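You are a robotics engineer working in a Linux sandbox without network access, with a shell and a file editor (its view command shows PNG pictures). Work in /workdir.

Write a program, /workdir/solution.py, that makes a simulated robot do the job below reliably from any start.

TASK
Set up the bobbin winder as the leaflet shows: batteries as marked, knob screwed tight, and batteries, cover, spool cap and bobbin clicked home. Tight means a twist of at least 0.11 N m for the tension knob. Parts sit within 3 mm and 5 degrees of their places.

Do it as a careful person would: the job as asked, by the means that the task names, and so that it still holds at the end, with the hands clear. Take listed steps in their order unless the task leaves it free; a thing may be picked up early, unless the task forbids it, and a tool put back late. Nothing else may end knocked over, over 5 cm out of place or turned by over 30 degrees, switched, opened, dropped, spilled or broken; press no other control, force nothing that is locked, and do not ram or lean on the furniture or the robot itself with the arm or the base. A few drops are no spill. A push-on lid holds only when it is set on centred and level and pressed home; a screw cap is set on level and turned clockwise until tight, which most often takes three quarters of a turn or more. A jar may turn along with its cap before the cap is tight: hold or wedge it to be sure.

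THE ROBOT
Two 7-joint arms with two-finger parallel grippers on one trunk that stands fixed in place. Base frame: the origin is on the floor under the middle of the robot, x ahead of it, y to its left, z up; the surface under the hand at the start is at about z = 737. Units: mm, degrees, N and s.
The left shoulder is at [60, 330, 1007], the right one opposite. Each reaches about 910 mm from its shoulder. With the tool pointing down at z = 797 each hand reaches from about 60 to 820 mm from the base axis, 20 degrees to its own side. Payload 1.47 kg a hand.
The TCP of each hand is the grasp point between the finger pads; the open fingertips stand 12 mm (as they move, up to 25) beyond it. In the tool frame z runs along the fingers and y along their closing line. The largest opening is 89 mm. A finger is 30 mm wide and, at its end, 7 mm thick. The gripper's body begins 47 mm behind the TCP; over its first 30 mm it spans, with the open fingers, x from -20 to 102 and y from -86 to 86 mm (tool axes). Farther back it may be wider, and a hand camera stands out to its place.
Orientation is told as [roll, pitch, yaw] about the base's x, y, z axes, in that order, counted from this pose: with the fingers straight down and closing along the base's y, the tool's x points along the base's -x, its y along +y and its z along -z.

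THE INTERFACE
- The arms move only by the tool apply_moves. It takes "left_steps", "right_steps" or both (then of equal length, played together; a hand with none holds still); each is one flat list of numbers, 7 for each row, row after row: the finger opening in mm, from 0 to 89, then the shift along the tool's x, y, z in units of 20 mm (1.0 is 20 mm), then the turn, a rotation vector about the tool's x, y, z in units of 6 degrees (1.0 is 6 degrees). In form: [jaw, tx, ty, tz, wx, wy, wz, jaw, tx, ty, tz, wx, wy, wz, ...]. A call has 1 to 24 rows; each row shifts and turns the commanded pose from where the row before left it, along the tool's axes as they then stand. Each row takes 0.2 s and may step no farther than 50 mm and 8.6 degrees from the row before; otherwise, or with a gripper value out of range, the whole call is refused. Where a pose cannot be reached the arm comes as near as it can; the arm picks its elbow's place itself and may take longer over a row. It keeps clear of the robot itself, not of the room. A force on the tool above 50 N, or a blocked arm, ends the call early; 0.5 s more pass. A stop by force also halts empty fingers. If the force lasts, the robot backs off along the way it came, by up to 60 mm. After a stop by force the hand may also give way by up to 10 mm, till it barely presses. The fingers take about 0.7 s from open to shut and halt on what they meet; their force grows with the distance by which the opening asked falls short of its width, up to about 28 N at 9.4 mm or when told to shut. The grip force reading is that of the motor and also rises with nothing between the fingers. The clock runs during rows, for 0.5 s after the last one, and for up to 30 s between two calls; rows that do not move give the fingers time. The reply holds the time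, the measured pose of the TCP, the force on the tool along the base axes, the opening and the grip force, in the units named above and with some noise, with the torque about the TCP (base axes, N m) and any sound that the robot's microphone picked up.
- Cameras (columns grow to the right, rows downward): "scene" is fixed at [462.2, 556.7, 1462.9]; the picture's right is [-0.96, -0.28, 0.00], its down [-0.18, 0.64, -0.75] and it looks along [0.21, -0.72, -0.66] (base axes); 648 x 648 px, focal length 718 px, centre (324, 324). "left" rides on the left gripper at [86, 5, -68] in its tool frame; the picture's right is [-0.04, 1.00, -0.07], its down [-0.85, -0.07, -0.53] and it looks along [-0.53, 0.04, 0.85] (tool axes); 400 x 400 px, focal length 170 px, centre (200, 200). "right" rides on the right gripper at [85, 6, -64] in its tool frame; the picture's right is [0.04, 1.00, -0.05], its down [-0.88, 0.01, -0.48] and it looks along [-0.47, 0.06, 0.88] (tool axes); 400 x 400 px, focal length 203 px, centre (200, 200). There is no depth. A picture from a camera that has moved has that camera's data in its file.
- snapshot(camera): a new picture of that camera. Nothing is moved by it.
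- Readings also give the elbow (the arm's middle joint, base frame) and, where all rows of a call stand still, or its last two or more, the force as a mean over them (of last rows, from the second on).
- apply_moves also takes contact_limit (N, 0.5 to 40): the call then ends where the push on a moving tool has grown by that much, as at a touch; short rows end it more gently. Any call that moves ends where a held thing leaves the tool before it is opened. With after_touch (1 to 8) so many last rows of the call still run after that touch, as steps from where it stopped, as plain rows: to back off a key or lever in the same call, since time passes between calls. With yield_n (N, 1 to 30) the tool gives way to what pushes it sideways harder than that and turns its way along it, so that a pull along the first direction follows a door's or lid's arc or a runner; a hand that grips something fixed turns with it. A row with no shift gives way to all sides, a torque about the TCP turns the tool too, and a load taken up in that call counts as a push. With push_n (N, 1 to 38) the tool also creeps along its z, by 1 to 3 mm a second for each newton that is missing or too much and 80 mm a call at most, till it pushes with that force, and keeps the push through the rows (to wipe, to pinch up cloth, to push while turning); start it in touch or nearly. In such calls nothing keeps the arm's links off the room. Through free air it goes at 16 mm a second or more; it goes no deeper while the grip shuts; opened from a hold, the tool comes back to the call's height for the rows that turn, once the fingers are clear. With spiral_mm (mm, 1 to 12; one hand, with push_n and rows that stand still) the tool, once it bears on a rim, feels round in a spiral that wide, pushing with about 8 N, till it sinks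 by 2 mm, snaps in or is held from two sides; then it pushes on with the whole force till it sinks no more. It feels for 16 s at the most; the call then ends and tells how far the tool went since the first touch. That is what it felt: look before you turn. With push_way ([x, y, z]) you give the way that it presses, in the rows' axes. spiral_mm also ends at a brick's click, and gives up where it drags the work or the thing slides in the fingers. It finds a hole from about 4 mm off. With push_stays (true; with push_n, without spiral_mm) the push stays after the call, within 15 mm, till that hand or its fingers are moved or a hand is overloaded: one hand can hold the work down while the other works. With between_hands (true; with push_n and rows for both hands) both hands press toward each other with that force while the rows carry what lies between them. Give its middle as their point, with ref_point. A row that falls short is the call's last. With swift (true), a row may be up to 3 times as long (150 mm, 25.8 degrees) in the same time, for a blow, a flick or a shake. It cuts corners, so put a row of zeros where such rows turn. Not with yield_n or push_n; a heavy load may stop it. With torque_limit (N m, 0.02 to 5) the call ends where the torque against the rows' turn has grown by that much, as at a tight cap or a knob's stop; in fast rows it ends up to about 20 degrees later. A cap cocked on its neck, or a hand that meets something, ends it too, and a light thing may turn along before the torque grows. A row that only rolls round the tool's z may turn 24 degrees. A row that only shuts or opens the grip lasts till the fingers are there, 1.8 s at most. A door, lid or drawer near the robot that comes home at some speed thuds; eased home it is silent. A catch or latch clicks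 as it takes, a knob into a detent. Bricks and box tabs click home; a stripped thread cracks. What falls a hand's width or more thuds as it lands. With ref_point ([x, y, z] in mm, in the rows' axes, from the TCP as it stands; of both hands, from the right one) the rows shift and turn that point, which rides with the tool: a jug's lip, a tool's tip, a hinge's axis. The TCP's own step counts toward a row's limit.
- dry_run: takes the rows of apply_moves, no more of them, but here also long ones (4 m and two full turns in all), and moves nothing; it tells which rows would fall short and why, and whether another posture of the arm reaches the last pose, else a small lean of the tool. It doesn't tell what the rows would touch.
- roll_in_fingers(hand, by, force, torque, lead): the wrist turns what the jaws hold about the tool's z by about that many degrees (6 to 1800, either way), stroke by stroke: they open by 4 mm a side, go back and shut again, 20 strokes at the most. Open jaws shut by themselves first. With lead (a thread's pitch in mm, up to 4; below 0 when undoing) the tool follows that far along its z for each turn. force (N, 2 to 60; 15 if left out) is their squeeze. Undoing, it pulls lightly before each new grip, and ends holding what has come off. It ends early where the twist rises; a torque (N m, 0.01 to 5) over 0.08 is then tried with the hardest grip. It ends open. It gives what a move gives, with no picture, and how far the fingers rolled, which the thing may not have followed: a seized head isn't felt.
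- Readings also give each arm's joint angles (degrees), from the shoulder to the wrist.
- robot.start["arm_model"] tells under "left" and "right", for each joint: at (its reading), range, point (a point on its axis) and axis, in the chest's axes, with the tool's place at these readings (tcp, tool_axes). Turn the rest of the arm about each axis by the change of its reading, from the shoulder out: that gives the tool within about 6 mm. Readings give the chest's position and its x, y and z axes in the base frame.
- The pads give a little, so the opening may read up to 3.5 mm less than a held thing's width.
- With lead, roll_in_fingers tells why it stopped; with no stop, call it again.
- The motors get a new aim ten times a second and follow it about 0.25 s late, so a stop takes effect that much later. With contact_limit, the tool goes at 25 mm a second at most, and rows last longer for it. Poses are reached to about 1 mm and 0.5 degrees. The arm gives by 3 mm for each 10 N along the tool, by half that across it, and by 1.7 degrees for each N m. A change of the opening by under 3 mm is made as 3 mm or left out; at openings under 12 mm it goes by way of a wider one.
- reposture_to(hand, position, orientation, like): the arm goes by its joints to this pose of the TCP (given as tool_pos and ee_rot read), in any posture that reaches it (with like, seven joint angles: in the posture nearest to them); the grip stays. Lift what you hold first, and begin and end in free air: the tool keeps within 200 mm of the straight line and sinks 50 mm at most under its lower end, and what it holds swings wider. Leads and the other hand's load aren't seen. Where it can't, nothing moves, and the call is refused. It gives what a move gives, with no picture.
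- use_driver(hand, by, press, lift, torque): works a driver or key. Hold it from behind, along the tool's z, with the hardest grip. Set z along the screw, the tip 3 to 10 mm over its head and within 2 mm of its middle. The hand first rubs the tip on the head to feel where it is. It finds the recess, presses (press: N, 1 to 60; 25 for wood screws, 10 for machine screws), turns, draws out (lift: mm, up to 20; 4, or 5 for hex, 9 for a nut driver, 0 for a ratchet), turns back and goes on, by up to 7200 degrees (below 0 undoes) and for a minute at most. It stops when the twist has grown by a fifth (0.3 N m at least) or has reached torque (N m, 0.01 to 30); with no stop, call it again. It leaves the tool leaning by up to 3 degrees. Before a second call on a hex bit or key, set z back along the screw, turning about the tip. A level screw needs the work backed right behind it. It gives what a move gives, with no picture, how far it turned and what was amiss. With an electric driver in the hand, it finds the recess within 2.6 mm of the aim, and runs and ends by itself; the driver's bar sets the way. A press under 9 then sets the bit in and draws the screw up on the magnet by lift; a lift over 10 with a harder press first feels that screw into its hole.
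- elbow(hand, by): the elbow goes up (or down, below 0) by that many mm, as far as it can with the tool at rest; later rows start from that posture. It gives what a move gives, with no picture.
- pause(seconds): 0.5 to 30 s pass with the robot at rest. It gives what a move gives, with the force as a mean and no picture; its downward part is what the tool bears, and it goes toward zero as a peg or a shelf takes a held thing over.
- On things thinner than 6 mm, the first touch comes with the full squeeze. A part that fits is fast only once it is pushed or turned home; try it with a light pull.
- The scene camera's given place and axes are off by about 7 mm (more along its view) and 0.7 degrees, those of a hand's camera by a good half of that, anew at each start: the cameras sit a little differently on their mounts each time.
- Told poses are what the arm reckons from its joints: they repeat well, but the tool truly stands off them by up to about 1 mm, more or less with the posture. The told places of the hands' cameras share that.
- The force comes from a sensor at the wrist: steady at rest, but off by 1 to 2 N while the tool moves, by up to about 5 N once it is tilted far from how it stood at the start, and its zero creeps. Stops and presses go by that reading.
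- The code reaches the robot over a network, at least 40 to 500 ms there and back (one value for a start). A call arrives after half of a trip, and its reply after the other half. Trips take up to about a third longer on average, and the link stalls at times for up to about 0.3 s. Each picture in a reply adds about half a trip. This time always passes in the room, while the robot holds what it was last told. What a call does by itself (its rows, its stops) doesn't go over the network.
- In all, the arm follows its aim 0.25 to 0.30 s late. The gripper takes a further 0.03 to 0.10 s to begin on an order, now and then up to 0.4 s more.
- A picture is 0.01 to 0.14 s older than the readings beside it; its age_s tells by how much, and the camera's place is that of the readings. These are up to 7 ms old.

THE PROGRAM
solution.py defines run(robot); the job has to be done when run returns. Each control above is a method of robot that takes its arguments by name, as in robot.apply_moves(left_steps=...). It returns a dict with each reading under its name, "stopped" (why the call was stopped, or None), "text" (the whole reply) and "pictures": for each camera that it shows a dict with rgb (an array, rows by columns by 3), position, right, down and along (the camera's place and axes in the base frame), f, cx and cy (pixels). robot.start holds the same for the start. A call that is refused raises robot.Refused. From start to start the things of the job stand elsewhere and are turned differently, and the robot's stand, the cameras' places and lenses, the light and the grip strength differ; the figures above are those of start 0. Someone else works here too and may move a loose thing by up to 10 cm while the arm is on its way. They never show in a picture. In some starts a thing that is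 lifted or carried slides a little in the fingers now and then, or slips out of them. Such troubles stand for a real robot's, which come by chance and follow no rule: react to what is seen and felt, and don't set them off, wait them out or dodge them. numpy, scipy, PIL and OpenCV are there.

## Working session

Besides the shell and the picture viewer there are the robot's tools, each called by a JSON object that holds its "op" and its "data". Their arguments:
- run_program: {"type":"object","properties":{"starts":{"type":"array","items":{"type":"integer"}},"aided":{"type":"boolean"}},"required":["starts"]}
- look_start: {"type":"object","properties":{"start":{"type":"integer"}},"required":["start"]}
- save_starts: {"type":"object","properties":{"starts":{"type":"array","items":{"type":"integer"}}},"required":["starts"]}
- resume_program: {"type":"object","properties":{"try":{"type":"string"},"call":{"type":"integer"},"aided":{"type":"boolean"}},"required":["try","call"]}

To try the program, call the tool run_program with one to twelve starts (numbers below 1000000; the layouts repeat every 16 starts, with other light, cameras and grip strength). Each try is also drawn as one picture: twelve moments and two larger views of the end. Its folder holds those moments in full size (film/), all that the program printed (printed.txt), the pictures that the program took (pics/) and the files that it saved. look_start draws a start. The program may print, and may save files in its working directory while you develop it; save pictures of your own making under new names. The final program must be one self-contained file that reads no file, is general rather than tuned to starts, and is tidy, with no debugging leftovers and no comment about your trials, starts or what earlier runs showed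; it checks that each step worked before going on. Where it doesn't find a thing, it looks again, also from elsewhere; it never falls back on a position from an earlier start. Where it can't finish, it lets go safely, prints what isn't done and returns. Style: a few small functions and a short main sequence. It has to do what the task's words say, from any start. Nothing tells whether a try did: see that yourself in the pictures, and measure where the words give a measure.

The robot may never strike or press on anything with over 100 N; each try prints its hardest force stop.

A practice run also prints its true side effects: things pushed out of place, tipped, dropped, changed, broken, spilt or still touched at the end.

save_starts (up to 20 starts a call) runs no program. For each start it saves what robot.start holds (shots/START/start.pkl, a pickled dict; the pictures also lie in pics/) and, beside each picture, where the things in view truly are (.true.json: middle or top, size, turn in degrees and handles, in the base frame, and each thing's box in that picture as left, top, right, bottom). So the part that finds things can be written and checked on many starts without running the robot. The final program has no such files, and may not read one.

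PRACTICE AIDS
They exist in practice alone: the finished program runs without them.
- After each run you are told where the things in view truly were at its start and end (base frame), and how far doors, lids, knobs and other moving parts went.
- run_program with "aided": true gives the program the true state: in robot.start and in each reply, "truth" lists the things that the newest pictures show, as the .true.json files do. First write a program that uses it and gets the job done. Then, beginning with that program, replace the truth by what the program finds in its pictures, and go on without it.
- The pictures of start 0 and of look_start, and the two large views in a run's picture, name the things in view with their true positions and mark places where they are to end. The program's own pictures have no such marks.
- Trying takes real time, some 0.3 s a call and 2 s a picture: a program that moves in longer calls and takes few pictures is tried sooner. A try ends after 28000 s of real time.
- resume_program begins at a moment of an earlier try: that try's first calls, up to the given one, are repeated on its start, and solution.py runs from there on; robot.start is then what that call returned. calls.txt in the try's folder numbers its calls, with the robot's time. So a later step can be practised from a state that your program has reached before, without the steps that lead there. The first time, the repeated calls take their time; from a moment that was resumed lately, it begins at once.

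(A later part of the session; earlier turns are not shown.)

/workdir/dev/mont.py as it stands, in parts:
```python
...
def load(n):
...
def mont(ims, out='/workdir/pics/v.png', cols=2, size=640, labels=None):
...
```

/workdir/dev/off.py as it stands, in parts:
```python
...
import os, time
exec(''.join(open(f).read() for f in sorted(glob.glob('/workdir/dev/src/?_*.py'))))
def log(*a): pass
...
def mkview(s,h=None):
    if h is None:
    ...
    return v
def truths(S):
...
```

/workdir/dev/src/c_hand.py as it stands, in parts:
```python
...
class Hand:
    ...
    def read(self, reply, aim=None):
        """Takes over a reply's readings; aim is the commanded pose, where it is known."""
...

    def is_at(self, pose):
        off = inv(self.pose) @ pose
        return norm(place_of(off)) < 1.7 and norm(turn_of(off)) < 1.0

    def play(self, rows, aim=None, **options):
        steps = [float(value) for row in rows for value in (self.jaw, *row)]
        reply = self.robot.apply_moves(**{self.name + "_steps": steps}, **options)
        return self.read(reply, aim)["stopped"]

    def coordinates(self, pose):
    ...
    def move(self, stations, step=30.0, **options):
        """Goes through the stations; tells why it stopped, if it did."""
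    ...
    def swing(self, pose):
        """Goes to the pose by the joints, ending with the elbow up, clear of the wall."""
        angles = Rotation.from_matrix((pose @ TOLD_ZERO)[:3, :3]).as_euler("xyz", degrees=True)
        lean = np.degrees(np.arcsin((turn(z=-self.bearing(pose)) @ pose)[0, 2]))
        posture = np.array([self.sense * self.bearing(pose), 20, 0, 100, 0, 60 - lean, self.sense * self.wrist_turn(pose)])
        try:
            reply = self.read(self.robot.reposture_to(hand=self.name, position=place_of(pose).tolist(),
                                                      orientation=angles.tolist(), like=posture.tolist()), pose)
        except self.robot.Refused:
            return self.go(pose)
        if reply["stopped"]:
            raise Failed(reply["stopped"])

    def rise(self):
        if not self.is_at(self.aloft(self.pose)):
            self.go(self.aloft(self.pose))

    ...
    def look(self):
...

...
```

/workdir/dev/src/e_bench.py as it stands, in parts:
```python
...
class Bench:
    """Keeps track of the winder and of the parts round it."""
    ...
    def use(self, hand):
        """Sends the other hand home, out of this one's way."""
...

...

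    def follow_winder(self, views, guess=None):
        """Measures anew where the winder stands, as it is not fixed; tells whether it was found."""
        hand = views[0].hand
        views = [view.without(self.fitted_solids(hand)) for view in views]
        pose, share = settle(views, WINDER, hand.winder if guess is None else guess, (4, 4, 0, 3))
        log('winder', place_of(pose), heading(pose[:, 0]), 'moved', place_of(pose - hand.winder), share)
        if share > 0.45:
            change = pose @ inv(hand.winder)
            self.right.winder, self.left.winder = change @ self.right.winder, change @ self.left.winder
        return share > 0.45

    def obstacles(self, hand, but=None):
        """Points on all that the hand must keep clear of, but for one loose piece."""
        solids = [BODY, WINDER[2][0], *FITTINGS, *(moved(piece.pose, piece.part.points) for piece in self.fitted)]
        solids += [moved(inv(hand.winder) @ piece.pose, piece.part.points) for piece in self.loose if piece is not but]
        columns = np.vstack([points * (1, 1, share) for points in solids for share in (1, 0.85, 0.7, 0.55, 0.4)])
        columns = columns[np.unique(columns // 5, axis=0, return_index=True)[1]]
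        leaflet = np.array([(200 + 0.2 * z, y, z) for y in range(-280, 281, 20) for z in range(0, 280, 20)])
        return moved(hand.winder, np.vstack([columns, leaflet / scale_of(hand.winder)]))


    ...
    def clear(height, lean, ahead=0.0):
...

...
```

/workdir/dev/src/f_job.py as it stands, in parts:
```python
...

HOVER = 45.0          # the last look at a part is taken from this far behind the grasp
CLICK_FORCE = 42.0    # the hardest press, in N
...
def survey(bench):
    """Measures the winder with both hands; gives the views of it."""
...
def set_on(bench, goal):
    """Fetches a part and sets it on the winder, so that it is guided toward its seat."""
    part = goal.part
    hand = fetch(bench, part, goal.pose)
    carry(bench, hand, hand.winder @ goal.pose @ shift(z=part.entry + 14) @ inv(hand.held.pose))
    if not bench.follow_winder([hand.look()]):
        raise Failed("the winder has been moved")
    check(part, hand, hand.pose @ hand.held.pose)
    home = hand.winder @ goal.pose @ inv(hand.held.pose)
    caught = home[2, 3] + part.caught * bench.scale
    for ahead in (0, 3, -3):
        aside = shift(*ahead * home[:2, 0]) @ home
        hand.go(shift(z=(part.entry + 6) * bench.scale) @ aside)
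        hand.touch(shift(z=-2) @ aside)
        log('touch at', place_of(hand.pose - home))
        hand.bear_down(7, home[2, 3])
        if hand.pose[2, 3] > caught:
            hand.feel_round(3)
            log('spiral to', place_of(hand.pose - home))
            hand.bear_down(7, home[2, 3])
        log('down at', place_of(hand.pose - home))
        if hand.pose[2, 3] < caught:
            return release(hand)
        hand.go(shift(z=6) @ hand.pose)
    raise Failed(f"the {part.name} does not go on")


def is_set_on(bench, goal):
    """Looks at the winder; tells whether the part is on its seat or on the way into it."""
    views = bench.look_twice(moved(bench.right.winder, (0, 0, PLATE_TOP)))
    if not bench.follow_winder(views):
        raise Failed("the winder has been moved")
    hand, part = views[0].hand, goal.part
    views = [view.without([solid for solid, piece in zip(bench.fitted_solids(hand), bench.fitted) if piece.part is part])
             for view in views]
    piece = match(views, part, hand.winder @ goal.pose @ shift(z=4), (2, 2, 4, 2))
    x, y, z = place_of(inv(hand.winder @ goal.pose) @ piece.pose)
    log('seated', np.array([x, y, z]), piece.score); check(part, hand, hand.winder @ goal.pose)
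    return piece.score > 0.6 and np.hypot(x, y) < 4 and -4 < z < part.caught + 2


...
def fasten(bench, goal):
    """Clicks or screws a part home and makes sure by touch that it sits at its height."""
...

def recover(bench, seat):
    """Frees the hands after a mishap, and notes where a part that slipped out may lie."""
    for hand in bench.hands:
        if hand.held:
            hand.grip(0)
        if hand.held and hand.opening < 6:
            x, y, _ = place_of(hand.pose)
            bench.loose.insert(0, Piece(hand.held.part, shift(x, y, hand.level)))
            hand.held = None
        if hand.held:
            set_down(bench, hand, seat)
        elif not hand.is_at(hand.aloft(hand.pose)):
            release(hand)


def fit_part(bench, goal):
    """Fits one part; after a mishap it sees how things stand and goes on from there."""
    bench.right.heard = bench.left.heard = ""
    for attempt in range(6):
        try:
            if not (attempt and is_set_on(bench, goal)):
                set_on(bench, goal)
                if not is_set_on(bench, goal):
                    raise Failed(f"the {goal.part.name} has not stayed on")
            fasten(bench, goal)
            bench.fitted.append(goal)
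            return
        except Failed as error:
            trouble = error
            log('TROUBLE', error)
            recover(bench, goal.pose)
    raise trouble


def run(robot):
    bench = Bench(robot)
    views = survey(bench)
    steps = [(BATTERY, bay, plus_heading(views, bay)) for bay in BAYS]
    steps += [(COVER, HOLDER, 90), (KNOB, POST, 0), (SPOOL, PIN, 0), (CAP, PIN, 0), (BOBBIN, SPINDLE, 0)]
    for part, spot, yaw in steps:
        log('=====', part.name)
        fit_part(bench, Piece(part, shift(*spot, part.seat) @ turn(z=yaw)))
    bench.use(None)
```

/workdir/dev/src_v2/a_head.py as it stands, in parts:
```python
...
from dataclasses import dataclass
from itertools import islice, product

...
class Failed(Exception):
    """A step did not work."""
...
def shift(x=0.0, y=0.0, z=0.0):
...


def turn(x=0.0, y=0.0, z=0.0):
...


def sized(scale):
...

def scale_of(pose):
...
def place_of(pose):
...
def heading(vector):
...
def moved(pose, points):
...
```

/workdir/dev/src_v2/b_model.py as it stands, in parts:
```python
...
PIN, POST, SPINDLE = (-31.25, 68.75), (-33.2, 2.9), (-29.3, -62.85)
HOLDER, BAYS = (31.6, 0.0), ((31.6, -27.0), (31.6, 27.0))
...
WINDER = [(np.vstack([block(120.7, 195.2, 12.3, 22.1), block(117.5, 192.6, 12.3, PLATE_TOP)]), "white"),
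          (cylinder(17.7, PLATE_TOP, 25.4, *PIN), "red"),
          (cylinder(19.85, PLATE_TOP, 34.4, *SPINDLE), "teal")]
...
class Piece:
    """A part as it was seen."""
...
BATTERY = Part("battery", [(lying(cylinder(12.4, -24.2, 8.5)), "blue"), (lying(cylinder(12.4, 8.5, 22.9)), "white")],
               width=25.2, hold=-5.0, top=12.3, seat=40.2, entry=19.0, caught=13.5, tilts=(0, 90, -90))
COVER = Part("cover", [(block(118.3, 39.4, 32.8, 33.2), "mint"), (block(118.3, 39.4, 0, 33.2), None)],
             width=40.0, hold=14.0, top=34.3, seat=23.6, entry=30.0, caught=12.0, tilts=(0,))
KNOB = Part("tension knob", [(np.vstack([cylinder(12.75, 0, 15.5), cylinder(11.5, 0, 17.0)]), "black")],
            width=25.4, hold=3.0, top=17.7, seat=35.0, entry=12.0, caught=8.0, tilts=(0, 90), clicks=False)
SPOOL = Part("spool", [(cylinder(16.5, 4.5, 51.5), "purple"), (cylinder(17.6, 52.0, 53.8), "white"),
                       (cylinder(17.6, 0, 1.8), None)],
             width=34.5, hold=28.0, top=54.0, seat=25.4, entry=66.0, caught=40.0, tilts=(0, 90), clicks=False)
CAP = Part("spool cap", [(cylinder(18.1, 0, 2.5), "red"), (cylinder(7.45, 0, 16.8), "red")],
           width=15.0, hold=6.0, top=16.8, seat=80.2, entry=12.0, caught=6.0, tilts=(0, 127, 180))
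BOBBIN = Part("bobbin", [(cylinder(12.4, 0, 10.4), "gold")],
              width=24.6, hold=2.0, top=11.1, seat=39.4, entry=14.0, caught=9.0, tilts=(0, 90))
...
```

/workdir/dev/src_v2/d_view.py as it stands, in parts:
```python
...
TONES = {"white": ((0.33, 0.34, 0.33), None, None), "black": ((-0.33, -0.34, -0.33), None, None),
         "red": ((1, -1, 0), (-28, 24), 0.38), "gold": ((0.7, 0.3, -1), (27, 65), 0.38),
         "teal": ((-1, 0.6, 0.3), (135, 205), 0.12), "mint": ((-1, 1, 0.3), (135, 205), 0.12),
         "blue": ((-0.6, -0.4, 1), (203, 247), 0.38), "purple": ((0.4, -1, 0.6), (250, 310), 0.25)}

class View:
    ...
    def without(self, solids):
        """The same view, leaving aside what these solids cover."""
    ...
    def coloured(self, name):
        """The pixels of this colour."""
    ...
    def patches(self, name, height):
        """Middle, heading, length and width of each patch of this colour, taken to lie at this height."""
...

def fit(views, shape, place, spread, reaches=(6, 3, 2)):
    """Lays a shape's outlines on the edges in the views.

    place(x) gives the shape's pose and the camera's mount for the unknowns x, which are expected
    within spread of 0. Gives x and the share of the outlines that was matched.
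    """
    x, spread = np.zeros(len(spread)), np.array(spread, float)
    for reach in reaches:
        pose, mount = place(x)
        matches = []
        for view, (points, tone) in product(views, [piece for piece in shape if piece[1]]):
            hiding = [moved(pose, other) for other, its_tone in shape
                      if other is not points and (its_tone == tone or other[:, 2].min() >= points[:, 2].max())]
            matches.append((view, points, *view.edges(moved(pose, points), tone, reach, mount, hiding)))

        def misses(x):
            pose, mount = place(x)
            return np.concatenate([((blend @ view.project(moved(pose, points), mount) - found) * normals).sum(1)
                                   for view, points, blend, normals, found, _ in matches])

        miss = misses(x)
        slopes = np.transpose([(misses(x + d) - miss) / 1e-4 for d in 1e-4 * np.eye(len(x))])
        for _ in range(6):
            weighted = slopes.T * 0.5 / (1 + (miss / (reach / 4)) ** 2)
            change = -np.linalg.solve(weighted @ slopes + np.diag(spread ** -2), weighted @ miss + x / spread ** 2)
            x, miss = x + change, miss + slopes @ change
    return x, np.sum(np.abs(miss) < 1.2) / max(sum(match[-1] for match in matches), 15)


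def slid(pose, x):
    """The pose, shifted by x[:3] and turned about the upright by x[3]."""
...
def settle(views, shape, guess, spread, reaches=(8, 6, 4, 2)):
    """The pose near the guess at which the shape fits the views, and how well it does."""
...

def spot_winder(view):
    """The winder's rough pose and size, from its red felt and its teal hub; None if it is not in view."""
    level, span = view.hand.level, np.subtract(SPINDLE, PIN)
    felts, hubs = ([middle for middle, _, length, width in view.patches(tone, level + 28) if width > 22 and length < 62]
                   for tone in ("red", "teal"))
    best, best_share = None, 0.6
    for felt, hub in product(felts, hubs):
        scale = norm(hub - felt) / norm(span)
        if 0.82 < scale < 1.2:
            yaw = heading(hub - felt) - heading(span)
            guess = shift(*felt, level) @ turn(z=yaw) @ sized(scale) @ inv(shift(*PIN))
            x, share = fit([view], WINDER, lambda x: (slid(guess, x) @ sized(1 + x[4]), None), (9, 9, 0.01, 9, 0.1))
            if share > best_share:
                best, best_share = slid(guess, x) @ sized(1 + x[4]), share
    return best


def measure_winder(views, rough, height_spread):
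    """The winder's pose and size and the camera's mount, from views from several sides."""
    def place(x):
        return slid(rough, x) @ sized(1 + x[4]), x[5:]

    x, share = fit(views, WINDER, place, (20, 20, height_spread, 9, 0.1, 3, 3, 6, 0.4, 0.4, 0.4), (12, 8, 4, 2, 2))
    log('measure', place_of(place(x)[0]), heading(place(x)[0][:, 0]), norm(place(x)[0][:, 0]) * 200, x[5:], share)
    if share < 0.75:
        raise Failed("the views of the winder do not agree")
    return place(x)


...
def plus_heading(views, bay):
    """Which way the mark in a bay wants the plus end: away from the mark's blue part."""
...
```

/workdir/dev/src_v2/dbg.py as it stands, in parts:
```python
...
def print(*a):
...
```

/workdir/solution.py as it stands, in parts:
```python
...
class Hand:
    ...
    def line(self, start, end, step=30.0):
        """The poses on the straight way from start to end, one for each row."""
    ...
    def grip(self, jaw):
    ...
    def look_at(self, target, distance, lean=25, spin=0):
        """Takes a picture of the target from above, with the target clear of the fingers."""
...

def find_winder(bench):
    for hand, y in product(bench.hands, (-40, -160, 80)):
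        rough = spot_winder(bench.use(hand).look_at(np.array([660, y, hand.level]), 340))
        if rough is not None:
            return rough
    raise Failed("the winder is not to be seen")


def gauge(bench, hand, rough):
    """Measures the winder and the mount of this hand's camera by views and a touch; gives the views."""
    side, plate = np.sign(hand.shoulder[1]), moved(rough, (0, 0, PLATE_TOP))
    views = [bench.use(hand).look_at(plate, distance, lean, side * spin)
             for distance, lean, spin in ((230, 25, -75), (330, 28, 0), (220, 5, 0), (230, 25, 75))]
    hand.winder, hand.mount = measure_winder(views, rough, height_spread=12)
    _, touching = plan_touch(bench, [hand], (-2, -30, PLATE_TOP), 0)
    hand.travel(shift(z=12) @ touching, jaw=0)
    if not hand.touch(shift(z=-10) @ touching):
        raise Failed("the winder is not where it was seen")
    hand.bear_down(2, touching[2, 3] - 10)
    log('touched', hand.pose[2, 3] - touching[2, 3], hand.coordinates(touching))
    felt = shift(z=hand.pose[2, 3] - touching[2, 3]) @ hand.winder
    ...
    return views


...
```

View /workdir/pics/v.png

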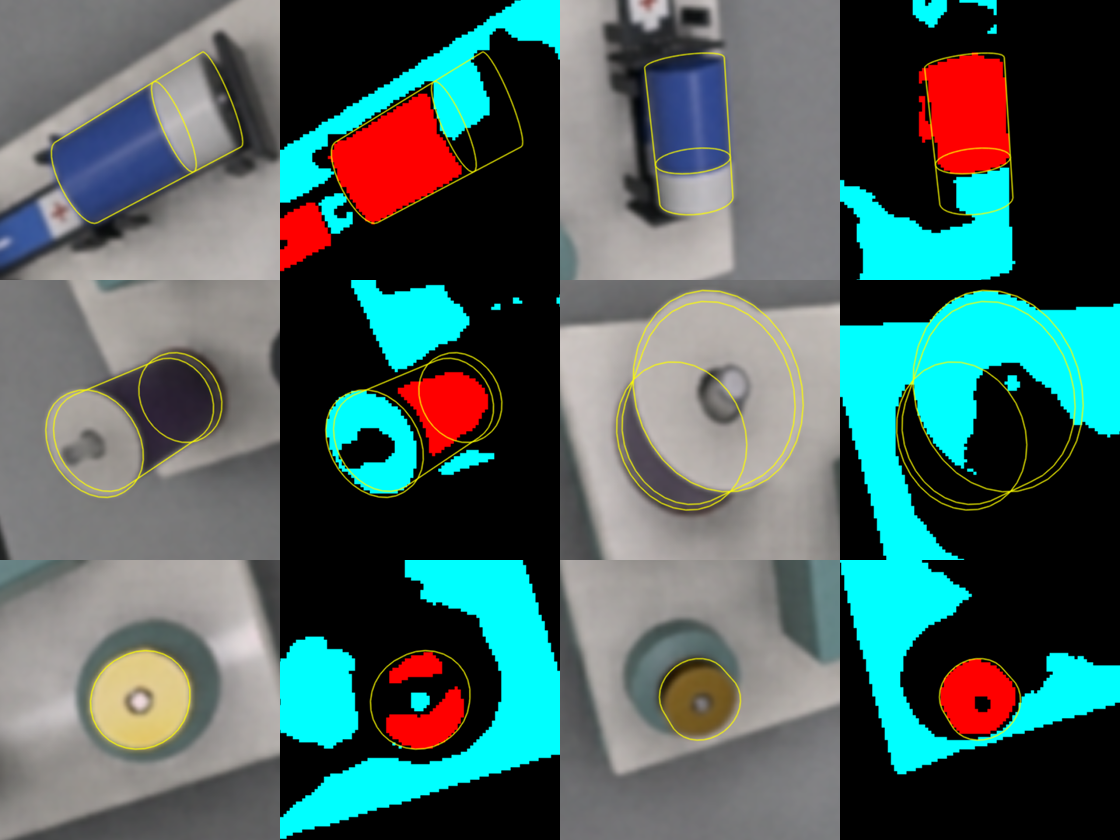

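```bash
cd /workdir && python3 - <<'E'
def sub(f,a,b,n=1):
    s=open(f).read(); assert s.count(a)>=1,(f,a); s=s.replace(a,b); open(f,'w').write(s)
def between(f,a,b,new):
    s=open(f).read(); i=s.index(a); k=s.index(b,i) if b else len(s); open(f,'w').write(s[:i]+new+s[k:])
c='dev/src/c_hand.py'; e='dev/src/e_bench.py'; j='dev/src/f_job.py'; d='dev/src/d_view.py'
sub(d,'(27, 65), 0.38)','(27, 65), 0.3)'); sub(d,'(250, 310), 0.25)','(250, 310), 0.17)')
between(d,'def spot_winder','def measure_winder','''def spot_winder(view):
    """The winder's rough pose and size, found by its teal hub; None if it is not in view."""
    level, best, best_share = view.hand.level, None, 0.55
    hubs = [middle for middle, _, length, width in view.patches("teal", level + 30) if width > 22 and length < 62]
    for hub, yaw in product(hubs, range(-60, 61, 10)):
        guess = shift(*hub, level) @ turn(z=yaw) @ sized(scale_of(view.hand.winder)) @ inv(shift(*SPINDLE))
        x, share = fit([view], WINDER, lambda x: (slid(guess, x) @ sized(1 + x[4]), None), (9, 9, 0.01, 9, 0.1))
        if share > best_share:
            best, best_share = slid(guess, x) @ sized(1 + x[4]), share
    log('spot', best_share)
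    return best


''')
sub(d,'def fit(views, shape, place, spread, reaches=(6, 3, 2)):','def fit(views, shape, place, spread, reaches=(12, 8, 4, 2, 2)):')
sub(d,', 0.4, 0.4, 0.4), (12, 8, 4, 2, 2))',', 0.4, 0.4, 0.4))')
between(e,'    def follow_winder','    def obstacles','''    def follow_winder(self, views):
        """Measures anew where the winder stands, as it is not fixed."""
        hand = views[0].hand
        for rough in chain([hand.winder], map(spot_winder, views)):
            if rough is not None:
                guess = rough @ sized(self.scale / scale_of(rough))
                fitted = [moved(guess @ piece.pose, piece.part.points) for piece in self.fitted]
                pose, share = settle([view.without(fitted) for view in views], WINDER, guess, (4, 4, 0, 3))
                log('winder', place_of(pose), heading(pose[:, 0]), 'moved', place_of(pose - hand.winder), share)
                if share > 0.45:
                    change = pose @ inv(hand.winder)
                    self.right.winder, self.left.winder = change @ self.right.winder, change @ self.left.winder
                    return
        raise Failed("the winder is no longer to be seen")

''')
sub('dev/src/a_head.py','import islice, product','import chain, islice, product')
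sub(j,'''    if not bench.follow_winder([hand.look()]):
        raise Failed("the winder has been moved")
''','''    bench.follow_winder([hand.look()])
''')
sub(j,'''    if not bench.follow_winder(views):
        raise Failed("the winder has been moved")
''','''    bench.follow_winder(views)
''')
sub(j,'return piece.score > 0.6 and np.hypot','return piece.score > 0.47 and np.hypot')
between(j,'def fit_part',None,'''def fit_part(bench, goal):
    """Fits one part; after a mishap it sees how things stand and goes on from there."""
    bench.right.heard = bench.left.heard = ""
    trouble = None
    for _ in range(6):
        try:
            if trouble:
                recover(bench, goal.pose)
            if not (trouble and is_set_on(bench, goal)):
                set_on(bench, goal)
                if not is_set_on(bench, goal):
                    raise Failed(f"the {goal.part.name} has not stayed on")
            fasten(bench, goal)
            bench.fitted.append(goal)
            return
        except Failed as error:
            trouble = error
            log('TROUBLE', error)
    raise trouble


def withdraw(bench):
    """Sets down whatever is still held and takes both hands clear."""
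    try:
        recover(bench)
        bench.use(None)
    except Failed as error:
        print(f"The hands cannot be taken clear: {error}")


def run(robot):
    bench = Bench(robot)
    try:
        views = survey(bench)
        for part, spot in STEPS:
            log('=====', part.name)
            yaw = plus_heading(views, spot) if part is BATTERY else 90
            fit_part(bench, Piece(part, shift(*spot, part.seat) @ turn(z=yaw)))
    except Failed as error:
        print(f"Not fitted: {', '.join(part.name for part, _ in STEPS[len(bench.fitted):])}; {error}")
    withdraw(bench)
''')
sub(j,'def recover(bench, seat):','def recover(bench, seat=None):')
sub(j,'''HOVER = 45.0 ''','''STEPS = [(BATTERY, BAYS[0]), (BATTERY, BAYS[1]), (COVER, HOLDER), (KNOB, POST), (SPOOL, PIN), (CAP, PIN),
         (BOBBIN, SPINDLE)]   # in the leaflet's order
HOVER = 45.0 ''')
sub(c,'''        reply = self.robot.apply_moves(**{self.name + "_steps": steps}, **options)
        return self.read(reply, aim)["stopped"]
''','''        return self.order(self.robot.apply_moves, aim, **{self.name + "_steps": steps}, **options)
''')
sub(c,'''    def is_at(self, pose):''','''    def order(self, control, aim=None, **arguments):
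        """Calls one of the robot's controls; tells why it stopped, if it did."""
        try:
            return self.read(control(**arguments), aim)["stopped"]
        except self.robot.Refused as refusal:
            raise Failed(str(refusal)) from refusal

    def is_at(self, pose):''')
between(c,'        try:\n            reply = self.read(self.robot.reposture_to','    def rise','''        try:
            stopped = self.order(self.robot.reposture_to, pose, hand=self.name, position=place_of(pose).tolist(),
                                 orientation=angles.tolist(), like=posture.tolist())
        except Failed:
            stopped = self.move([pose])
        if stopped:
            raise Failed(stopped)

''')
E
cat > dev/exp/spot.py <<'E'
import sys; sys.path.insert(0,'/workdir/dev')
from off import *
import off
L=[]
off.log=lambda *a: L.append(a)
for d in sorted(glob.glob('/workdir/runs/01[2-6]_*')):
    try: S=pickle.load(open(d+'/shots.pkl','rb'))
    except: continue
    if len(S)<10: continue
    T=truths(S[:9])['bobbin winder'][0]
    t=time.time(); v=mkview(S[0]); P=spot_winder(v); t=time.time()-t
    out=[d[-11:],None if P is None else (place_of(P)[:2]-T['centre'][:2],round(heading(P[:,0])-T['yaw']-90,1)),round(L[-1][1],2),round(t,1)]
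    if d.split('/')[-1]>'014':
        for s in (S[25],S[26],S[-1],S[-2]):
            v=mkview(s); P=spot_winder(v); out+=[None if P is None else place_of(P-s['winder'])[:2].round(),round(L[-1][1],2)]
    print(*out)
E
python3 dev/exp/spot.py
```

```text
/012_start0 (array([-0.18, -1.34]), np.float64(-0.7)) 0.99 0.5
/012_start2 (array([-0.3, -1.9]), np.float64(-0.1)) 1.0 0.3
/012_start5 (array([5.74, 0.24]), np.float64(0.2)) 0.99 0.3
013_start10 (array([ 0.19, -3.16]), np.float64(-0.2)) 0.98 0.5
013_start11 (array([-0.72, -0.48]), np.float64(-0.1)) 0.98 0.3
013_start12 (array([-0.79, -0.43]), np.float64(-0.5)) 1.0 0.3
013_start13 (array([-1.2 , -1.47]), np.float64(-0.6)) 0.99 0.3
013_start14 (array([0.63, 7.17]), np.float64(-0.0)) 0.98 0.3
013_start15 (array([-0.16,  7.24]), np.float64(-0.2)) 1.0 0.3
/013_start3 (array([-0.17,  2.58]), np.float64(-1.1)) 0.99 0.3
/013_start4 (array([ 5.58, -2.81]), np.float64(-0.3)) 0.98 0.3
/013_start6 (array([3.06, 0.09]), np.float64(-0.1)) 0.98 0.3
/013_start7 (array([-2.49,  3.53]), np.float64(-0.1)) 0.99 0.3
/013_start8 (array([-1.15, -2.21]), np.float64(-0.0)) 0.98 0.3
014_start14 (array([0.63, 7.19]), np.float64(-0.0)) 0.98 0.3 [-0.  1.] 0.83 [-1.  1.] 0.83 [-0.  0.] 0.61 [0. 0.] 0.73
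014_start15 (array([-0.29,  7.31]), np.float64(-0.2)) 1.0 0.3 [ 1. -0.] 0.84 [ 1. -0.] 0.84 [-0. -0.] 0.64 None 0.55
014_start20 None 0.55 0.4 [-0.  0.] 0.91 None 0.55 [-0.  0.] 0.84 [0. 0.] 0.98
/014_start4 (array([ 5.67, -2.91]), np.float64(-0.4)) 0.98 0.3 [ 0. -0.] 0.85 [-0. -0.] 0.84 [0. 0.] 0.84 [ 0. -0.] 0.85
016_start12 (array([-0.78, -0.33]), np.float64(-0.5)) 1.0 0.3 [-0. -0.] 0.83 [-0. -0.] 0.84 [-0.  0.] 0.61 [-0.  0.] 0.74
016_start13 (array([-1.03, -1.46]), np.float64(-0.5)) 0.99 0.3 [0. 1.] 0.83 [0. 0.] 0.83 [318.  77.] 0.7 [ 1. -1.] 0.73
/016_start4 (array([ 5.41, -2.6 ]), np.float64(-0.4)) 0.98 0.2 [-1.  0.] 0.87 [-1.  0.] 0.84 None 0.55 None 0.55
/016_start6 (array([3.05, 0.25]), np.float64(-0.0)) 0.98 0.5 [ 0. -5.] 0.65 None 0.55 None 0.55 None 0.55
/016_start7 (array([-2.29,  3.67]), np.float64(-0.1)) 0.99 0.3 [0. 1.] 0.83 [0. 0.] 0.84 [ 0. -1.] 0.62 None 0.55
```

```bash
cd /workdir && grep -c find_winder runs/014_start20/log.txt; cat > dev/exp/teal.py <<'E'
import sys; sys.path.insert(0,'/workdir/dev')
from off import *
ims=[]
for run,i in (('14:20',0),('14:20',26),('16:6',-1),('16:4',-1)):
    S=load(run); v=mkview(S[i])
    ims+=[np.clip(v.rgb*1.25,0,255).astype(np.uint8), np.dstack([v.coloured('red'),v.coloured('teal'),v.coloured('gold')]).astype(np.uint8)*255]
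    print([(m.round(),round(l),round(w)) for m,_,l,w in v.patches('teal',v.hand.level+30) if w>15])
mont(ims,cols=4,size=330)
E
python3 dev/exp/teal.py
```

```text
6
[(array([ 902., -172.]), 69, 25), (array([916., -40.]), 56, 31), (array([767., 226.]), 61, 53)]
[(array([803., 252.]), 112, 39)]
[(array([633., -45.]), 37, 22), (array([ 925., -135.]), 76, 43), (array([934.,  -6.]), 66, 37), (array([711.,  -2.]), 134, 58)]
[(array([ 929., -169.]), 53, 23), (array([626., -16.]), 33, 20), (array([948., -46.]), 73, 54), (array([702.,  25.]), 125, 54)]
```

View /workdir/pics/v.png

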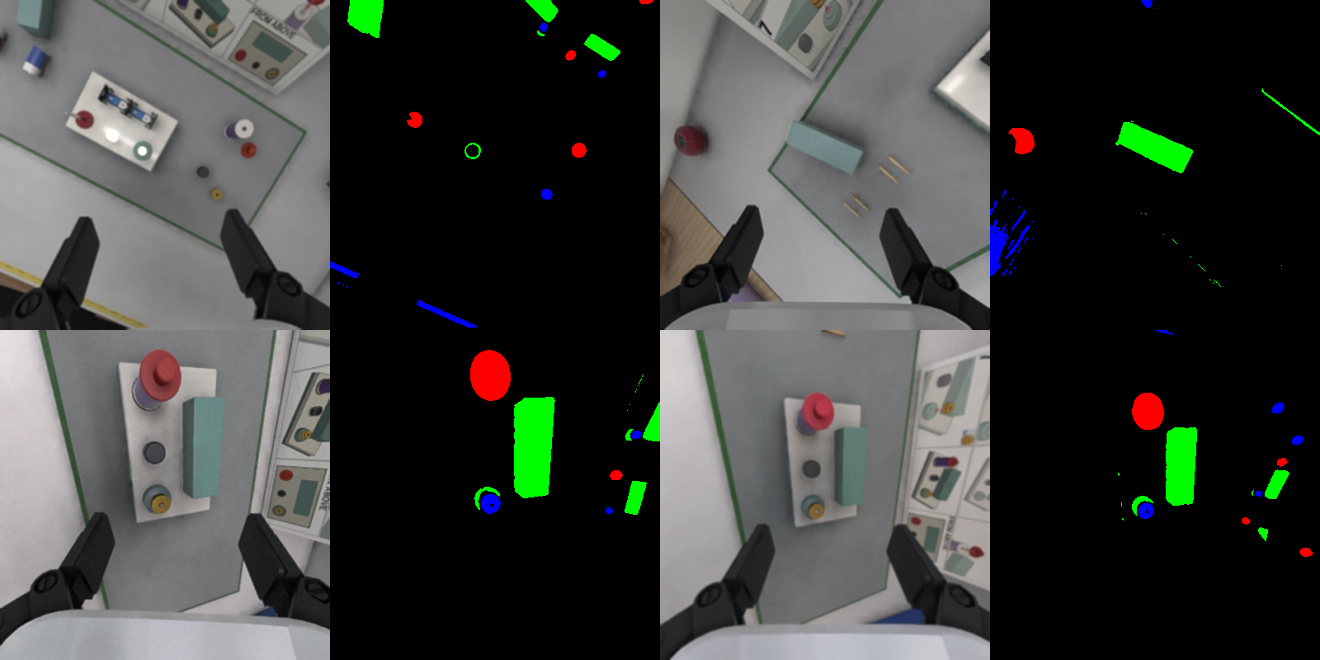

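```bash
cd /workdir && cat > dev/ed.py <<'E'
def sub(f,a,b):
    s=open(f).read(); assert s.count(a)>=1,(f,a); s=s.replace(a,b); open(f,'w').write(s)
def between(f,a,b,new):
    s=open(f).read(); i=s.index(a); k=s.index(b,i) if b else len(s); open(f,'w').write(s[:i]+new+s[k:])
a,m,c,d,e,j=['/workdir/dev/src/'+n+'.py' for n in ('a_head','b_model','c_hand','d_view','e_bench','f_job')]
E
cd dev && python3 - <<'E'
from ed import *
between(d,'def spot_winder','def measure_winder','''def spot_winder(views, within=np.inf):
    """The winder's rough pose and size, from its teal hub or its red felt, and how well they fit."""
    hand = views[0].hand
    best = hand.winder, 0
    for view, (tone, spot) in product(views, (("teal", SPINDLE), ("red", PIN))):
        for (middle, _, length, width), yaw in product(view.patches(tone, hand.level + 28), range(-60, 61, 10)):
            if width > 18 and length < 62 and norm(middle - moved(hand.winder, (*spot, 0))[:2]) < within:
                guess = shift(*middle, hand.level) @ turn(z=yaw) @ sized(scale_of(hand.winder)) @ inv(shift(*spot))
                x, share = fit(views, WINDER, lambda x: (slid(guess, x) @ sized(1 + x[4]), None), (9, 9, 0.01, 9, 0.1))
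                if share > best[1] and abs(x[4]) < 0.2:
                    best = slid(guess, x) @ sized(1 + x[4]), share
    log('spot', best[1])
    return best


''')
between(e,'    def follow_winder','    def obstacles','''    def follow_winder(self, views):
        """Measures anew where the winder stands, as it is not fixed."""
        def near(guess):
            fitted = [moved(guess @ piece.pose, piece.part.points) for piece in self.fitted]
            return settle([view.without(fitted) for view in views], WINDER, guess, (4, 4, 0, 3))

        hand = views[0].hand
        pose, share = near(hand.winder)
        if share < 0.6:
            rough, _ = spot_winder(views, within=130)
            pose, share = max((pose, share), near(rough @ sized(self.scale / scale_of(rough))), key=lambda e: e[1])
        log('winder', place_of(pose), heading(pose[:, 0]), 'moved', place_of(pose - hand.winder), share)
        if share < 0.45:
            raise Failed("the winder is no longer to be seen")
        change = pose @ inv(hand.winder)
        self.right.winder, self.left.winder = change @ self.right.winder, change @ self.left.winder

''')
between(j,'def find_winder','def gauge','''def find_winder(bench):
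    for hand, (y, spin) in product(bench.hands, ((-40, 0), (-40, 70), (-40, -70), (-200, 0), (120, 0))):
        rough, share = spot_winder([bench.use(hand).look_at(np.array([660, y, hand.level]), 340, spin=spin)])
        if share > 0.8:
            return rough
    raise Failed("the winder is not to be seen")


''')
E
cd .. && sed -i 's/P=spot_winder(v); t=/P=spot_winder([v])[0]; t=/; s/v=mkview(s); P=spot_winder(v)/v=mkview(s); P=spot_winder([v],130)[0]/' dev/exp/spot.py && python3 dev/exp/spot.py | tail -10
cat > dev/src/drop.py <<'E'

# ---------------------------------------------------------------- drop harness (dev)
_rng = np.random.default_rng()
_dropped = {}
def carry(bench, hand, end, _carry=carry):
    key = len(bench.fitted)
    if key in _dropped or key not in DROPS:
        return _carry(bench, hand, end)
    _dropped[key] = 1
    go, calls = hand.go, []
    hand.go = lambda *st, **k: calls.append(st)
    _carry(bench, hand, end)
    del hand.go
    u = _rng.uniform(*DROP_RANGE)
    hand.go(calls[0][0], step=15)
    way = hand.line(calls[0][0], calls[1][0], 4)
    hand.go(way[min(int(u * len(way)), len(way) - 1)], step=20)
    log('NOTE drop', round(u, 2), place_of(inv(hand.winder) @ hand.pose @ hand.held.pose).round())
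    hand.grip(hand.opening + 12); hand.grip(0)
    raise Failed('dropped')
E
cat > dev/build.sh <<'E'
#!/bin/bash
# dev build: with logging; optional args: DROPS DROP_RANGE
cd /workdir && cat dev/src/?_*.py dev/src/dbg.py > solution.py
if [ -n "$1" ]; then echo "DROPS, DROP_RANGE = $1, $2" >> solution.py; cat dev/src/drop.py >> solution.py; fi
python3 -c "import solution" && wc -l solution.py
E
dev/build.sh "range(7)" "(0,0.55)"
```

```text
/013_start8 (array([-1.15, -2.21]), np.float64(-0.0)) 0.98 0.9
014_start14 (array([0.63, 7.19]), np.float64(-0.0)) 0.98 0.7 [-0.  1.] 0.83 [-1.  1.] 0.83 [-0.  0.] 0.61 [0. 0.] 0.73
014_start15 (array([-0.29,  7.31]), np.float64(-0.2)) 1.0 0.8 [ 1. -0.] 0.84 [ 1. -0.] 0.84 [-0. -0.] 0.64 [ 3. 44.] 0.39
014_start20 (array([-0.97, -3.73]), np.float64(-0.3)) 0.98 0.8 [-0.  0.] 0.91 [0. 0.] 0 [-0.  0.] 0.84 [0. 0.] 0.98
/014_start4 (array([ 5.67, -2.91]), np.float64(-0.4)) 0.98 0.7 [ 0. -0.] 0.85 [-0. -0.] 0.84 [0. 0.] 0.84 [ 0. -0.] 0.85
016_start12 (array([-0.78, -0.33]), np.float64(-0.5)) 1.0 0.7 [-0. -0.] 0.83 [-0. -0.] 0.84 [-0.  0.] 0.61 [-0.  0.] 0.74
016_start13 (array([-1.03, -1.46]), np.float64(-0.5)) 0.99 0.8 [0. 1.] 0.83 [0. 0.] 0.83 [ 1. -1.] 0.63 [ 1. -1.] 0.73
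/016_start4 (array([ 5.41, -2.6 ]), np.float64(-0.4)) 0.98 0.9 [-1.  0.] 0.87 [-1.  0.] 0.84 [-1. -1.] 0.62 [ 3. 42.] 0.41
/016_start6 (array([3.05, 0.25]), np.float64(-0.0)) 0.98 1.1 [-0. -5.] 0.64 [0. 0.] 0 [ 0. -0.] 0.61 [ 5. 44.] 0.43
/016_start7 (array([-2.29,  3.67]), np.float64(-0.1)) 0.99 0.6 [0. 1.] 0.83 [0. 0.] 0.84 [ 0. -1.] 0.62 [ 1. 45.] 0.4
1165 solution.py
```

{"op": "run_program", "data": {"starts": [20,21,23], "aided": true}}

```text
start 20: the program ran to its end; ended at 434 s after 252 calls; force stops 0; side effects: none; picture: runs/017_start20/film.png
truly, at the start (base frame, mm): large thread spool middle [743.0, -179.0, 766.0], turned 168.0 degrees; battery middle [702.0, 224.0, 752.0], turned 175.0 degrees; battery middle [709.0, 307.0, 752.0], turned -5.0 degrees; battery cover middle [803.0, 251.0, 756.0], turned 12.0 degrees; tension knob middle [640.0, -157.0, 749.0], turned -26.0 degrees; spool cap middle [723.0, -231.0, 748.0], turned 100.0 degrees; large bobbin middle [608.0, -205.0, 745.0], turned -135.0 degrees; orange thread reel middle [534.0, 772.0, 749.0], turned -95.0 degrees; pattern binder middle [847.0, -510.0, 890.0], turned -105.0 degrees; case middle [743.0, 778.0, 757.0], turned -95.0 degrees; bobbin winder middle [664.0, 32.0, 783.0], turned -95.0 degrees
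truly, at the end (base frame, mm): large thread spool middle [743.0, -179.0, 766.0], turned 168.0 degrees; battery middle [665.0, -29.0, 774.0], turned -31.0 degrees; battery middle [697.0, -42.0, 778.0], turned -109.0 degrees; battery cover middle [803.0, 251.0, 756.0], turned 12.0 degrees; tension knob middle [640.0, -157.0, 749.0], turned -26.0 degrees; spool cap middle [723.0, -231.0, 748.0], turned 100.0 degrees; large bobbin middle [608.0, -205.0, 745.0], turned -135.0 degrees; pattern binder middle [847.0, -510.0, 890.0], turned -105.0 degrees; green-edged project board middle [684.0, 30.0, 737.0], turned -95.0 degrees; bobbin winder middle [677.0, -8.0, 783.0], turned -109.0 degrees
Not fitted: battery, cover, tension knob, spool, spool cap, bobbin; the marks in the battery bays cannot be read

start 21: the program ran to its end; ended at 515 s after 280 calls; force stops 0; side effects: none; picture: runs/017_start21/film.png
truly, at the start (base frame, mm): large thread spool middle [760.0, -229.0, 783.0], turned -113.0 degrees; battery middle [755.0, 165.0, 768.0], turned 172.0 degrees; battery middle [767.0, 249.0, 768.0], turned -8.0 degrees; battery cover middle [869.0, 185.0, 773.0], turned -80.0 degrees; tension knob middle [661.0, -207.0, 764.0], turned 58.0 degrees; spool cap middle [766.0, -302.0, 764.0], turned 76.0 degrees; large bobbin middle [639.0, -282.0, 761.0], turned -62.0 degrees; orange thread reel middle [611.0, 717.0, 764.0], turned -98.0 degrees; bobbin winder middle [708.0, -28.0, 803.0], turned -98.0 degrees; green-edged project board middle [728.0, -31.0, 752.0], turned -98.0 degrees
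truly, at the end (base frame, mm): large thread spool middle [760.0, -229.0, 783.0], turned -113.0 degrees; battery middle [749.0, 86.0, 768.0], turned 172.0 degrees; battery middle [737.0, -61.0, 797.0], turned -98.0 degrees; battery cover middle [869.0, 185.0, 773.0], turned -80.0 degrees; tension knob middle [661.0, -207.0, 764.0], turned 58.0 degrees; spool cap middle [766.0, -302.0, 764.0], turned 76.0 degrees; large bobbin middle [639.0, -282.0, 761.0], turned -62.0 degrees; bobbin winder middle [708.0, -28.0, 803.0], turned -98.0 degrees
Not fitted: battery, cover, tension knob, spool, spool cap, bobbin; something is in the way of the battery

start 23: the program ran to its end; ended at 1212 s after 604 calls; force stops 0; side effects: none; picture: runs/017_start23/film.png
truly, at the start (base frame, mm): large thread spool middle [722.0, -263.0, 783.0], turned 56.0 degrees; battery middle [656.0, 153.0, 769.0], turned 1.0 degrees; battery middle [655.0, 241.0, 769.0], turned 1.0 degrees; battery cover middle [736.0, 213.0, 773.0], turned -107.0 degrees; tension knob middle [640.0, -227.0, 765.0], turned 174.0 degrees; spool cap middle [734.0, -352.0, 765.0], turned 122.0 degrees; large bobbin middle [654.0, -309.0, 762.0], turned 3.0 degrees; bobbin winder middle [640.0, -51.0, 802.0], turned -89.0 degrees; green-edged project board middle [659.0, -51.0, 754.0], turned -89.0 degrees
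truly, at the end (base frame, mm): large thread spool middle [722.0, -263.0, 783.0], turned 56.0 degrees; battery cover middle [672.0, -51.0, 796.0], turned -89.0 degrees; tension knob middle [545.0, -52.0, 765.0], turned 81.0 degrees; spool cap middle [734.0, -352.0, 765.0], turned 122.0 degrees; large bobbin middle [654.0, -309.0, 762.0], turned 3.0 degrees; bobbin winder middle [641.0, -51.0, 802.0], turned -89.0 degrees; green-edged project board middle [659.0, -51.0, 754.0], turned -89.0 degrees
Not fitted: tension knob, spool, spool cap, bobbin; the tension knob does not go on
```

```bash
cd /workdir; python3 dev/summ.py 17 20 21 23; grep -v "^#" runs/017_start20/log.txt | sed -n '8,60p' | cut -c1-230
```

```text
start20 
  batt L7 <NOTE drop 0.26 [24.0, 144.0, 72.0]> <TROUBLE dropped> seated[-2.9,4.5,-0.5]0.27 T[6.5,160.1,-26.1] L9 <TROUBLE stopped in row 5 (left hand): the held thing left the tool; the commanded pose is now the me> seated[-2.7,4.5,0.2]0.25 T[5.5,162.2,-26.1] L9 <TROUBLE stopped in row 11 (left hand): the held thing left the tool; the commanded pose is now the m> seated[-6.3,4.5,9.4]0.53 T[5.4,6.5,9.9] L7 <TROUBLE the left hand falls short of its pose> <NOTE set down [573.93, 40.85, 751.47] [-1.36, -14.94, 84.8]> seated[2.1,-3.4,2.7]0.37 T[-6.4,0.4,5.9] R7 t23.6 S[3.9,0.5,22.7] d22.6 t22.6 S[2.1,0.6,21.2] d21.1 t21.0 S[-0.8,-2.7,10.9] d10.9 seated[-0.1,0.9,7.4]0.72 *snap p0.4 
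  batt <PRINT Not fitted: battery, cover, tension knob, spool, spool cap, bobbin; the marks in the battery b> cpu 14.99
start21 
  batt L10 <NOTE drop 0.05 [19.0, 177.0, 73.0]> <TROUBLE dropped> seated[-2.9,3.2,-0.3]0.3 T[12.1,147.4,-28.8] L11 t8.4 d7.6 seated[-0.1,-0.6,6.9]0.74 *snap p0.1 
  batt L12 <TROUBLE something is in the way of the battery> seated[-2.4,1.7,0.9]0.28 T[-7.7,-55.9,0.2] L12 <TROUBLE something is in the way of the battery> seated[-2.6,2.6,0.2]0.3 T[-7.8,-55.7,0.2] L12 <TROUBLE something is in the way of the battery> seated[-2.5,1.6,0.9]0.3 T[-7.4,-55.6,0.2] L12 <TROUBLE something is in the way of the battery> seated[-2.6,2.3,0.3]0.29 T[-7.7,-55.6,0.2] L12 <TROUBLE something is in the way of the battery> seated[-2.6,2.1,0.6]0.29 T[-7.7,-55.7,0.2] L12 <TROUBLE something is in the way of the battery> <PRINT Not fitted: battery, cover, tension knob, spool, spool cap, bobbin; something is in the way of> cpu 17.76
start23 
  batt L7 <NOTE drop 0.08 [21.0, 267.0, 73.0]> <TROUBLE dropped> seated[-2.6,3.1,1.6]0.28 T[-14.5,231.3,-26.5] L7 t8.3 d7.4 seated[-0.7,0.5,6.6]0.74 *snap p0.9 
  batt L6 <NOTE drop 0.01 [19.0, 203.0, 81.0]> <TROUBLE dropped> seated[-2.1,1.5,1.7]0.24 T[0.4,-52.5,0.5] L6 w0.67 t8.4 d7.9 *snap p0.7 
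  cove L6 <NOTE drop 0.5 [63.0, 133.0, 83.0]> <TROUBLE dropped> seated[2.8,5.5,7.7]0.14 T[27.4,130.5,-23.1] L15 t9.2 d1.1 *snap p-0.9 
  knob R2 <NOTE drop 0.4 [-14.0, -103.0, 69.0]> <TROUBLE dropped> seated[0.8,-1.0,9.3]0.08 T[20.3,-145.5,-34.1] R3 t9.8 S[1.6,-3.5,9.7] d9.7 t9.9 S[7.0,1.3,10.0] d10.0 t9.9 S[0.3,0.1,9.9] d9.6 <TROUBLE the tension knob does not go on> <NOTE set down [543.34, -53.24, 755.89] [-0.0, -0.0, 0.23]> seated[1.8,-1.1,8.4]0.14 T[-64.0,-2.4,-34.1] R2 t9.5 S[3.9,0.1,9.6] d9.5 t9.6 S[4.2,-1.6,9.5] d9.5 t9.7 S[0.7,0.2,9.6] d9.6 <TROUBLE the tension knob does not go on> <NOTE set down [543.78, -52.8, 755.89] [-0.0, -0.0, 0.23]> seated[1.2,-1.2,7.2]0.08 T[-61.9,-3.5,-34.1] R3 t10.2 S[2.6,-3.1,10.1] d10.0 t10.1 S[6.2,1.2,10.0] d10.0 t10.1 S[-1.9,-4.8,9.9] d9.9 <TROUBLE the tension knob does not go on> <NOTE set down [543.93, -52.88, 755.89] [-0.0, -0.0, 0.25]> seated[0.6,-0.9,8.2]0.07 T[-61.9,-1.7,-34.1] R3 t10.1 S[3.8,1.9,9.8] d9.7 t9.8 S[4.7,-2.1,9.8] d9.8 t9.8 S[2.0,-1.6,9.8] d9.8 <TROUBLE the tension knob does not go on> <NOTE set down [544.1, -52.73, 755.89] [-0.0, -0.0, 0.23]> seated[0.9,-1.4,7.0]0.08 T[-62.1,-3.1,-34.1] R3 t9.9 S[1.2,-3.0,9.9] d9.9 t9.9 S[6.4,2.0,9.8] d9.9 t9.9 S[1.4,-0.5,9.8] d9.6 <TROUBLE the tension knob does not go on> <PRINT Not fitted: tension knob, spool, spool cap, bobbin; the tension knob does not go on> <NOTE set down [543.92, -52.85, 755.89] [-0.0, -0.0, 0.19]> cpu 24.47
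===== battery
mark -37.290000915527344
loose ('cover', 803, 253, 0, 0.89) ('attery', 703, 225, 0, 0.83) ('attery', 710, 307, 0, 0.81) 3
plan left 6.98 [702.6, 224.83, 771.41, -0.0, 0.0, -5.3] 0 0.83 True
hover [-0.06, -0.22, -0.0] 0.74
TRUE battery true-est [-0.54, -0.61, 0.58] dyaw 0 tilt 3 in winder [22.47, 207.0, 12.77] winder true-est [-0.87, -1.14, 0.2] 0.11
NOTE drop 0.26 [24.0, 144.0, 72.0]
TROUBLE dropped
winder [664.23, 32.92, 740.29] -5.2 moved [-0.06, -0.2, 0.0] 0.96
seated [-2.93, 4.55, -0.45] 0.27
TRUE battery true-est [6.45, 160.08, -26.08] dyaw -66 tilt 24 in winder [23.7, 144.1, 12.77] winder true-est [-0.23, -0.92, -0.29] 0.2
loose ('cover', 803, 253, 0, 0.89) ('attery', 699, 166, 0, 0.77) ('attery', 709, 307, 0, 0.77) ('spool', 745, -177, 0, 0.61) 4
plan left 9.44 [699.09, 165.75, 771.42, -0.0, -0.0, 19.02] 0 0.77 True
hover [0.59, 0.19, -0.0] 0.83
TRUE battery true-est [-1.69, -0.94, 0.58] dyaw -1 tilt 24 in winder [23.7, 144.1, 12.77] winder true-est [-0.81, -0.94, 0.2] 0.16
TROUBLE stopped in row 5 (left hand): the held thing left the tool; the commanded pose is now the measured one
winder [664.18, 32.77, 740.3] -5.23 moved [-0.06, -0.15, 0.0] 0.92
seated [-2.74, 4.45, 0.18] 0.25
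TRUE battery true-est [5.52, 162.25, -26.08] dyaw -66 tilt 37 in winder [22.46, 146.13, 12.77] winder true-est [-0.18, -0.77, -0.3] 0.23
loose ('cover', 803, 253, 0, 0.88) ('attery', 698, 168, 0, 0.78) ('attery', 709, 307, 0, 0.75) ('spool', 745, -177, 0, 0.56) 4
plan left 8.57 [698.22, 167.82, 771.42, -0.0, -0.0, 19.15] 0 0.78 True
hover [0.57, 0.1, -0.0] 0.79
TRUE battery true-est [-1.79, -0.92, 0.58] dyaw 0 tilt 37 in winder [22.46, 146.13, 12.77] winder true-est [-0.76, -0.79, 0.2] 0.2
TROUBLE stopped in row 11 (left hand): the held thing left the tool; the commanded pose is now the measured one
winder [664.26, 32.55, 740.3] -5.24 moved [0.09, -0.22, 0.0] 0.91
seated [-6.28, 4.54, 9.44] 0.53
TRUE battery true-est [5.44, 6.47, 9.92] dyaw 11 tilt 34 in winder [36.92, -19.2, 51.06] winder true-est [-0.26, -0.55, -0.3] 0.24
loose ('n knob', 640, -158, 0, 0.95) ('spool', 745, -180, 0, 0.88) ('cover', 803, 253, 0, 0.7) ('ol cap', 724, -233, 0, 0.59) ('attery', 691, 3, 0, 0.0) ('attery', 709, 307, 0, 0.75) 4
loose ('cover', 803, 253, 0, 0.92) ('attery', 709, 308, 0, 0.76) ('n knob', 640, -158, 0, 0.95) ('spool', 745, -180, 0, 0.88) ('ol cap', 724, -233, 0, 0.59) ('attery', 691, 3, 0, 0.0) 2
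plan left 6.52 [709.35, 307.84, 771.42, -0.0, 0.0, -5.19] 0 0.76 True
hover [1.08, -0.01, -0.0] 0.64
TRUE battery true-est [-1.43, -0.83, 0.58] dyaw 0 tilt 1 in winder [22.19, 295.61, 12.77] winder true-est [-0.84, -0.57, 0.2] 0.2
TROUBLE the left hand falls short of its pose
NOTE set down [573.93, 40.85, 751.47] [-1.36, -14.94, 84.8]
spot 0.93
winder [678.5, -7.74, 740.3] -18.97 moved [14.23, -40.29, 0.0] 0.94
seated [2.11, -3.36, 2.72] 0.37
TRUE battery true-est [-6.36, 0.44, 5.92] dyaw 37 tilt 23 in winder [25.51, -28.34, 46.81] winder true-est [-0.5, -0.26, -0.3] -0.03
loose ('n knob', 642, -158, 0, 0.88) ('attery', 574, 39, 0, 0.75) ('cover', 803, 253, 0, 0.92) ('spool', 745, -180, 0, 0.88) ('ol cap', 724, -233, 0, 0.59) ('attery', 691, 3, 0, 0.0) 2
plan right 7.12 [574.27, 39.15, 771.92, 0.0, 0.0, -94.64] 0 0.75 True
hover [0.04, -1.21, -0.0] 0.82
TRUE battery true-est [-0.32, 0.06, 0.08] dyaw 0 tilt 11 in winder [-120.54, 10.25, 12.77] winder true-est [-0.5, -0.26, -0.3] -0.03
winder [677.34, -5.94, 740.3] -18.87 moved [-1.16, 1.8, 0.0] 0.82
TRUE battery true-est [0.03, -0.62, -0.42] dyaw 0 tilt 12 in winder [32.9, -26.93, 73.4] winder true-est [0.66, -2.06, -0.3] -0.13
touch at [0.59, 0.29, 23.63]
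spiral to [3.89, 0.49, 22.73]
down at [3.79, -0.21, 22.63]
touch at [1.59, 2.79, 22.63]
spiral to [2.09, 0.59, 21.23]
down at [2.19, 0.69, 21.13]
touch at [-0.81, -3.21, 21.03]
spiral to [-0.81, -2.71, 10.93]
down at [-0.01, -2.81, 10.93]
```

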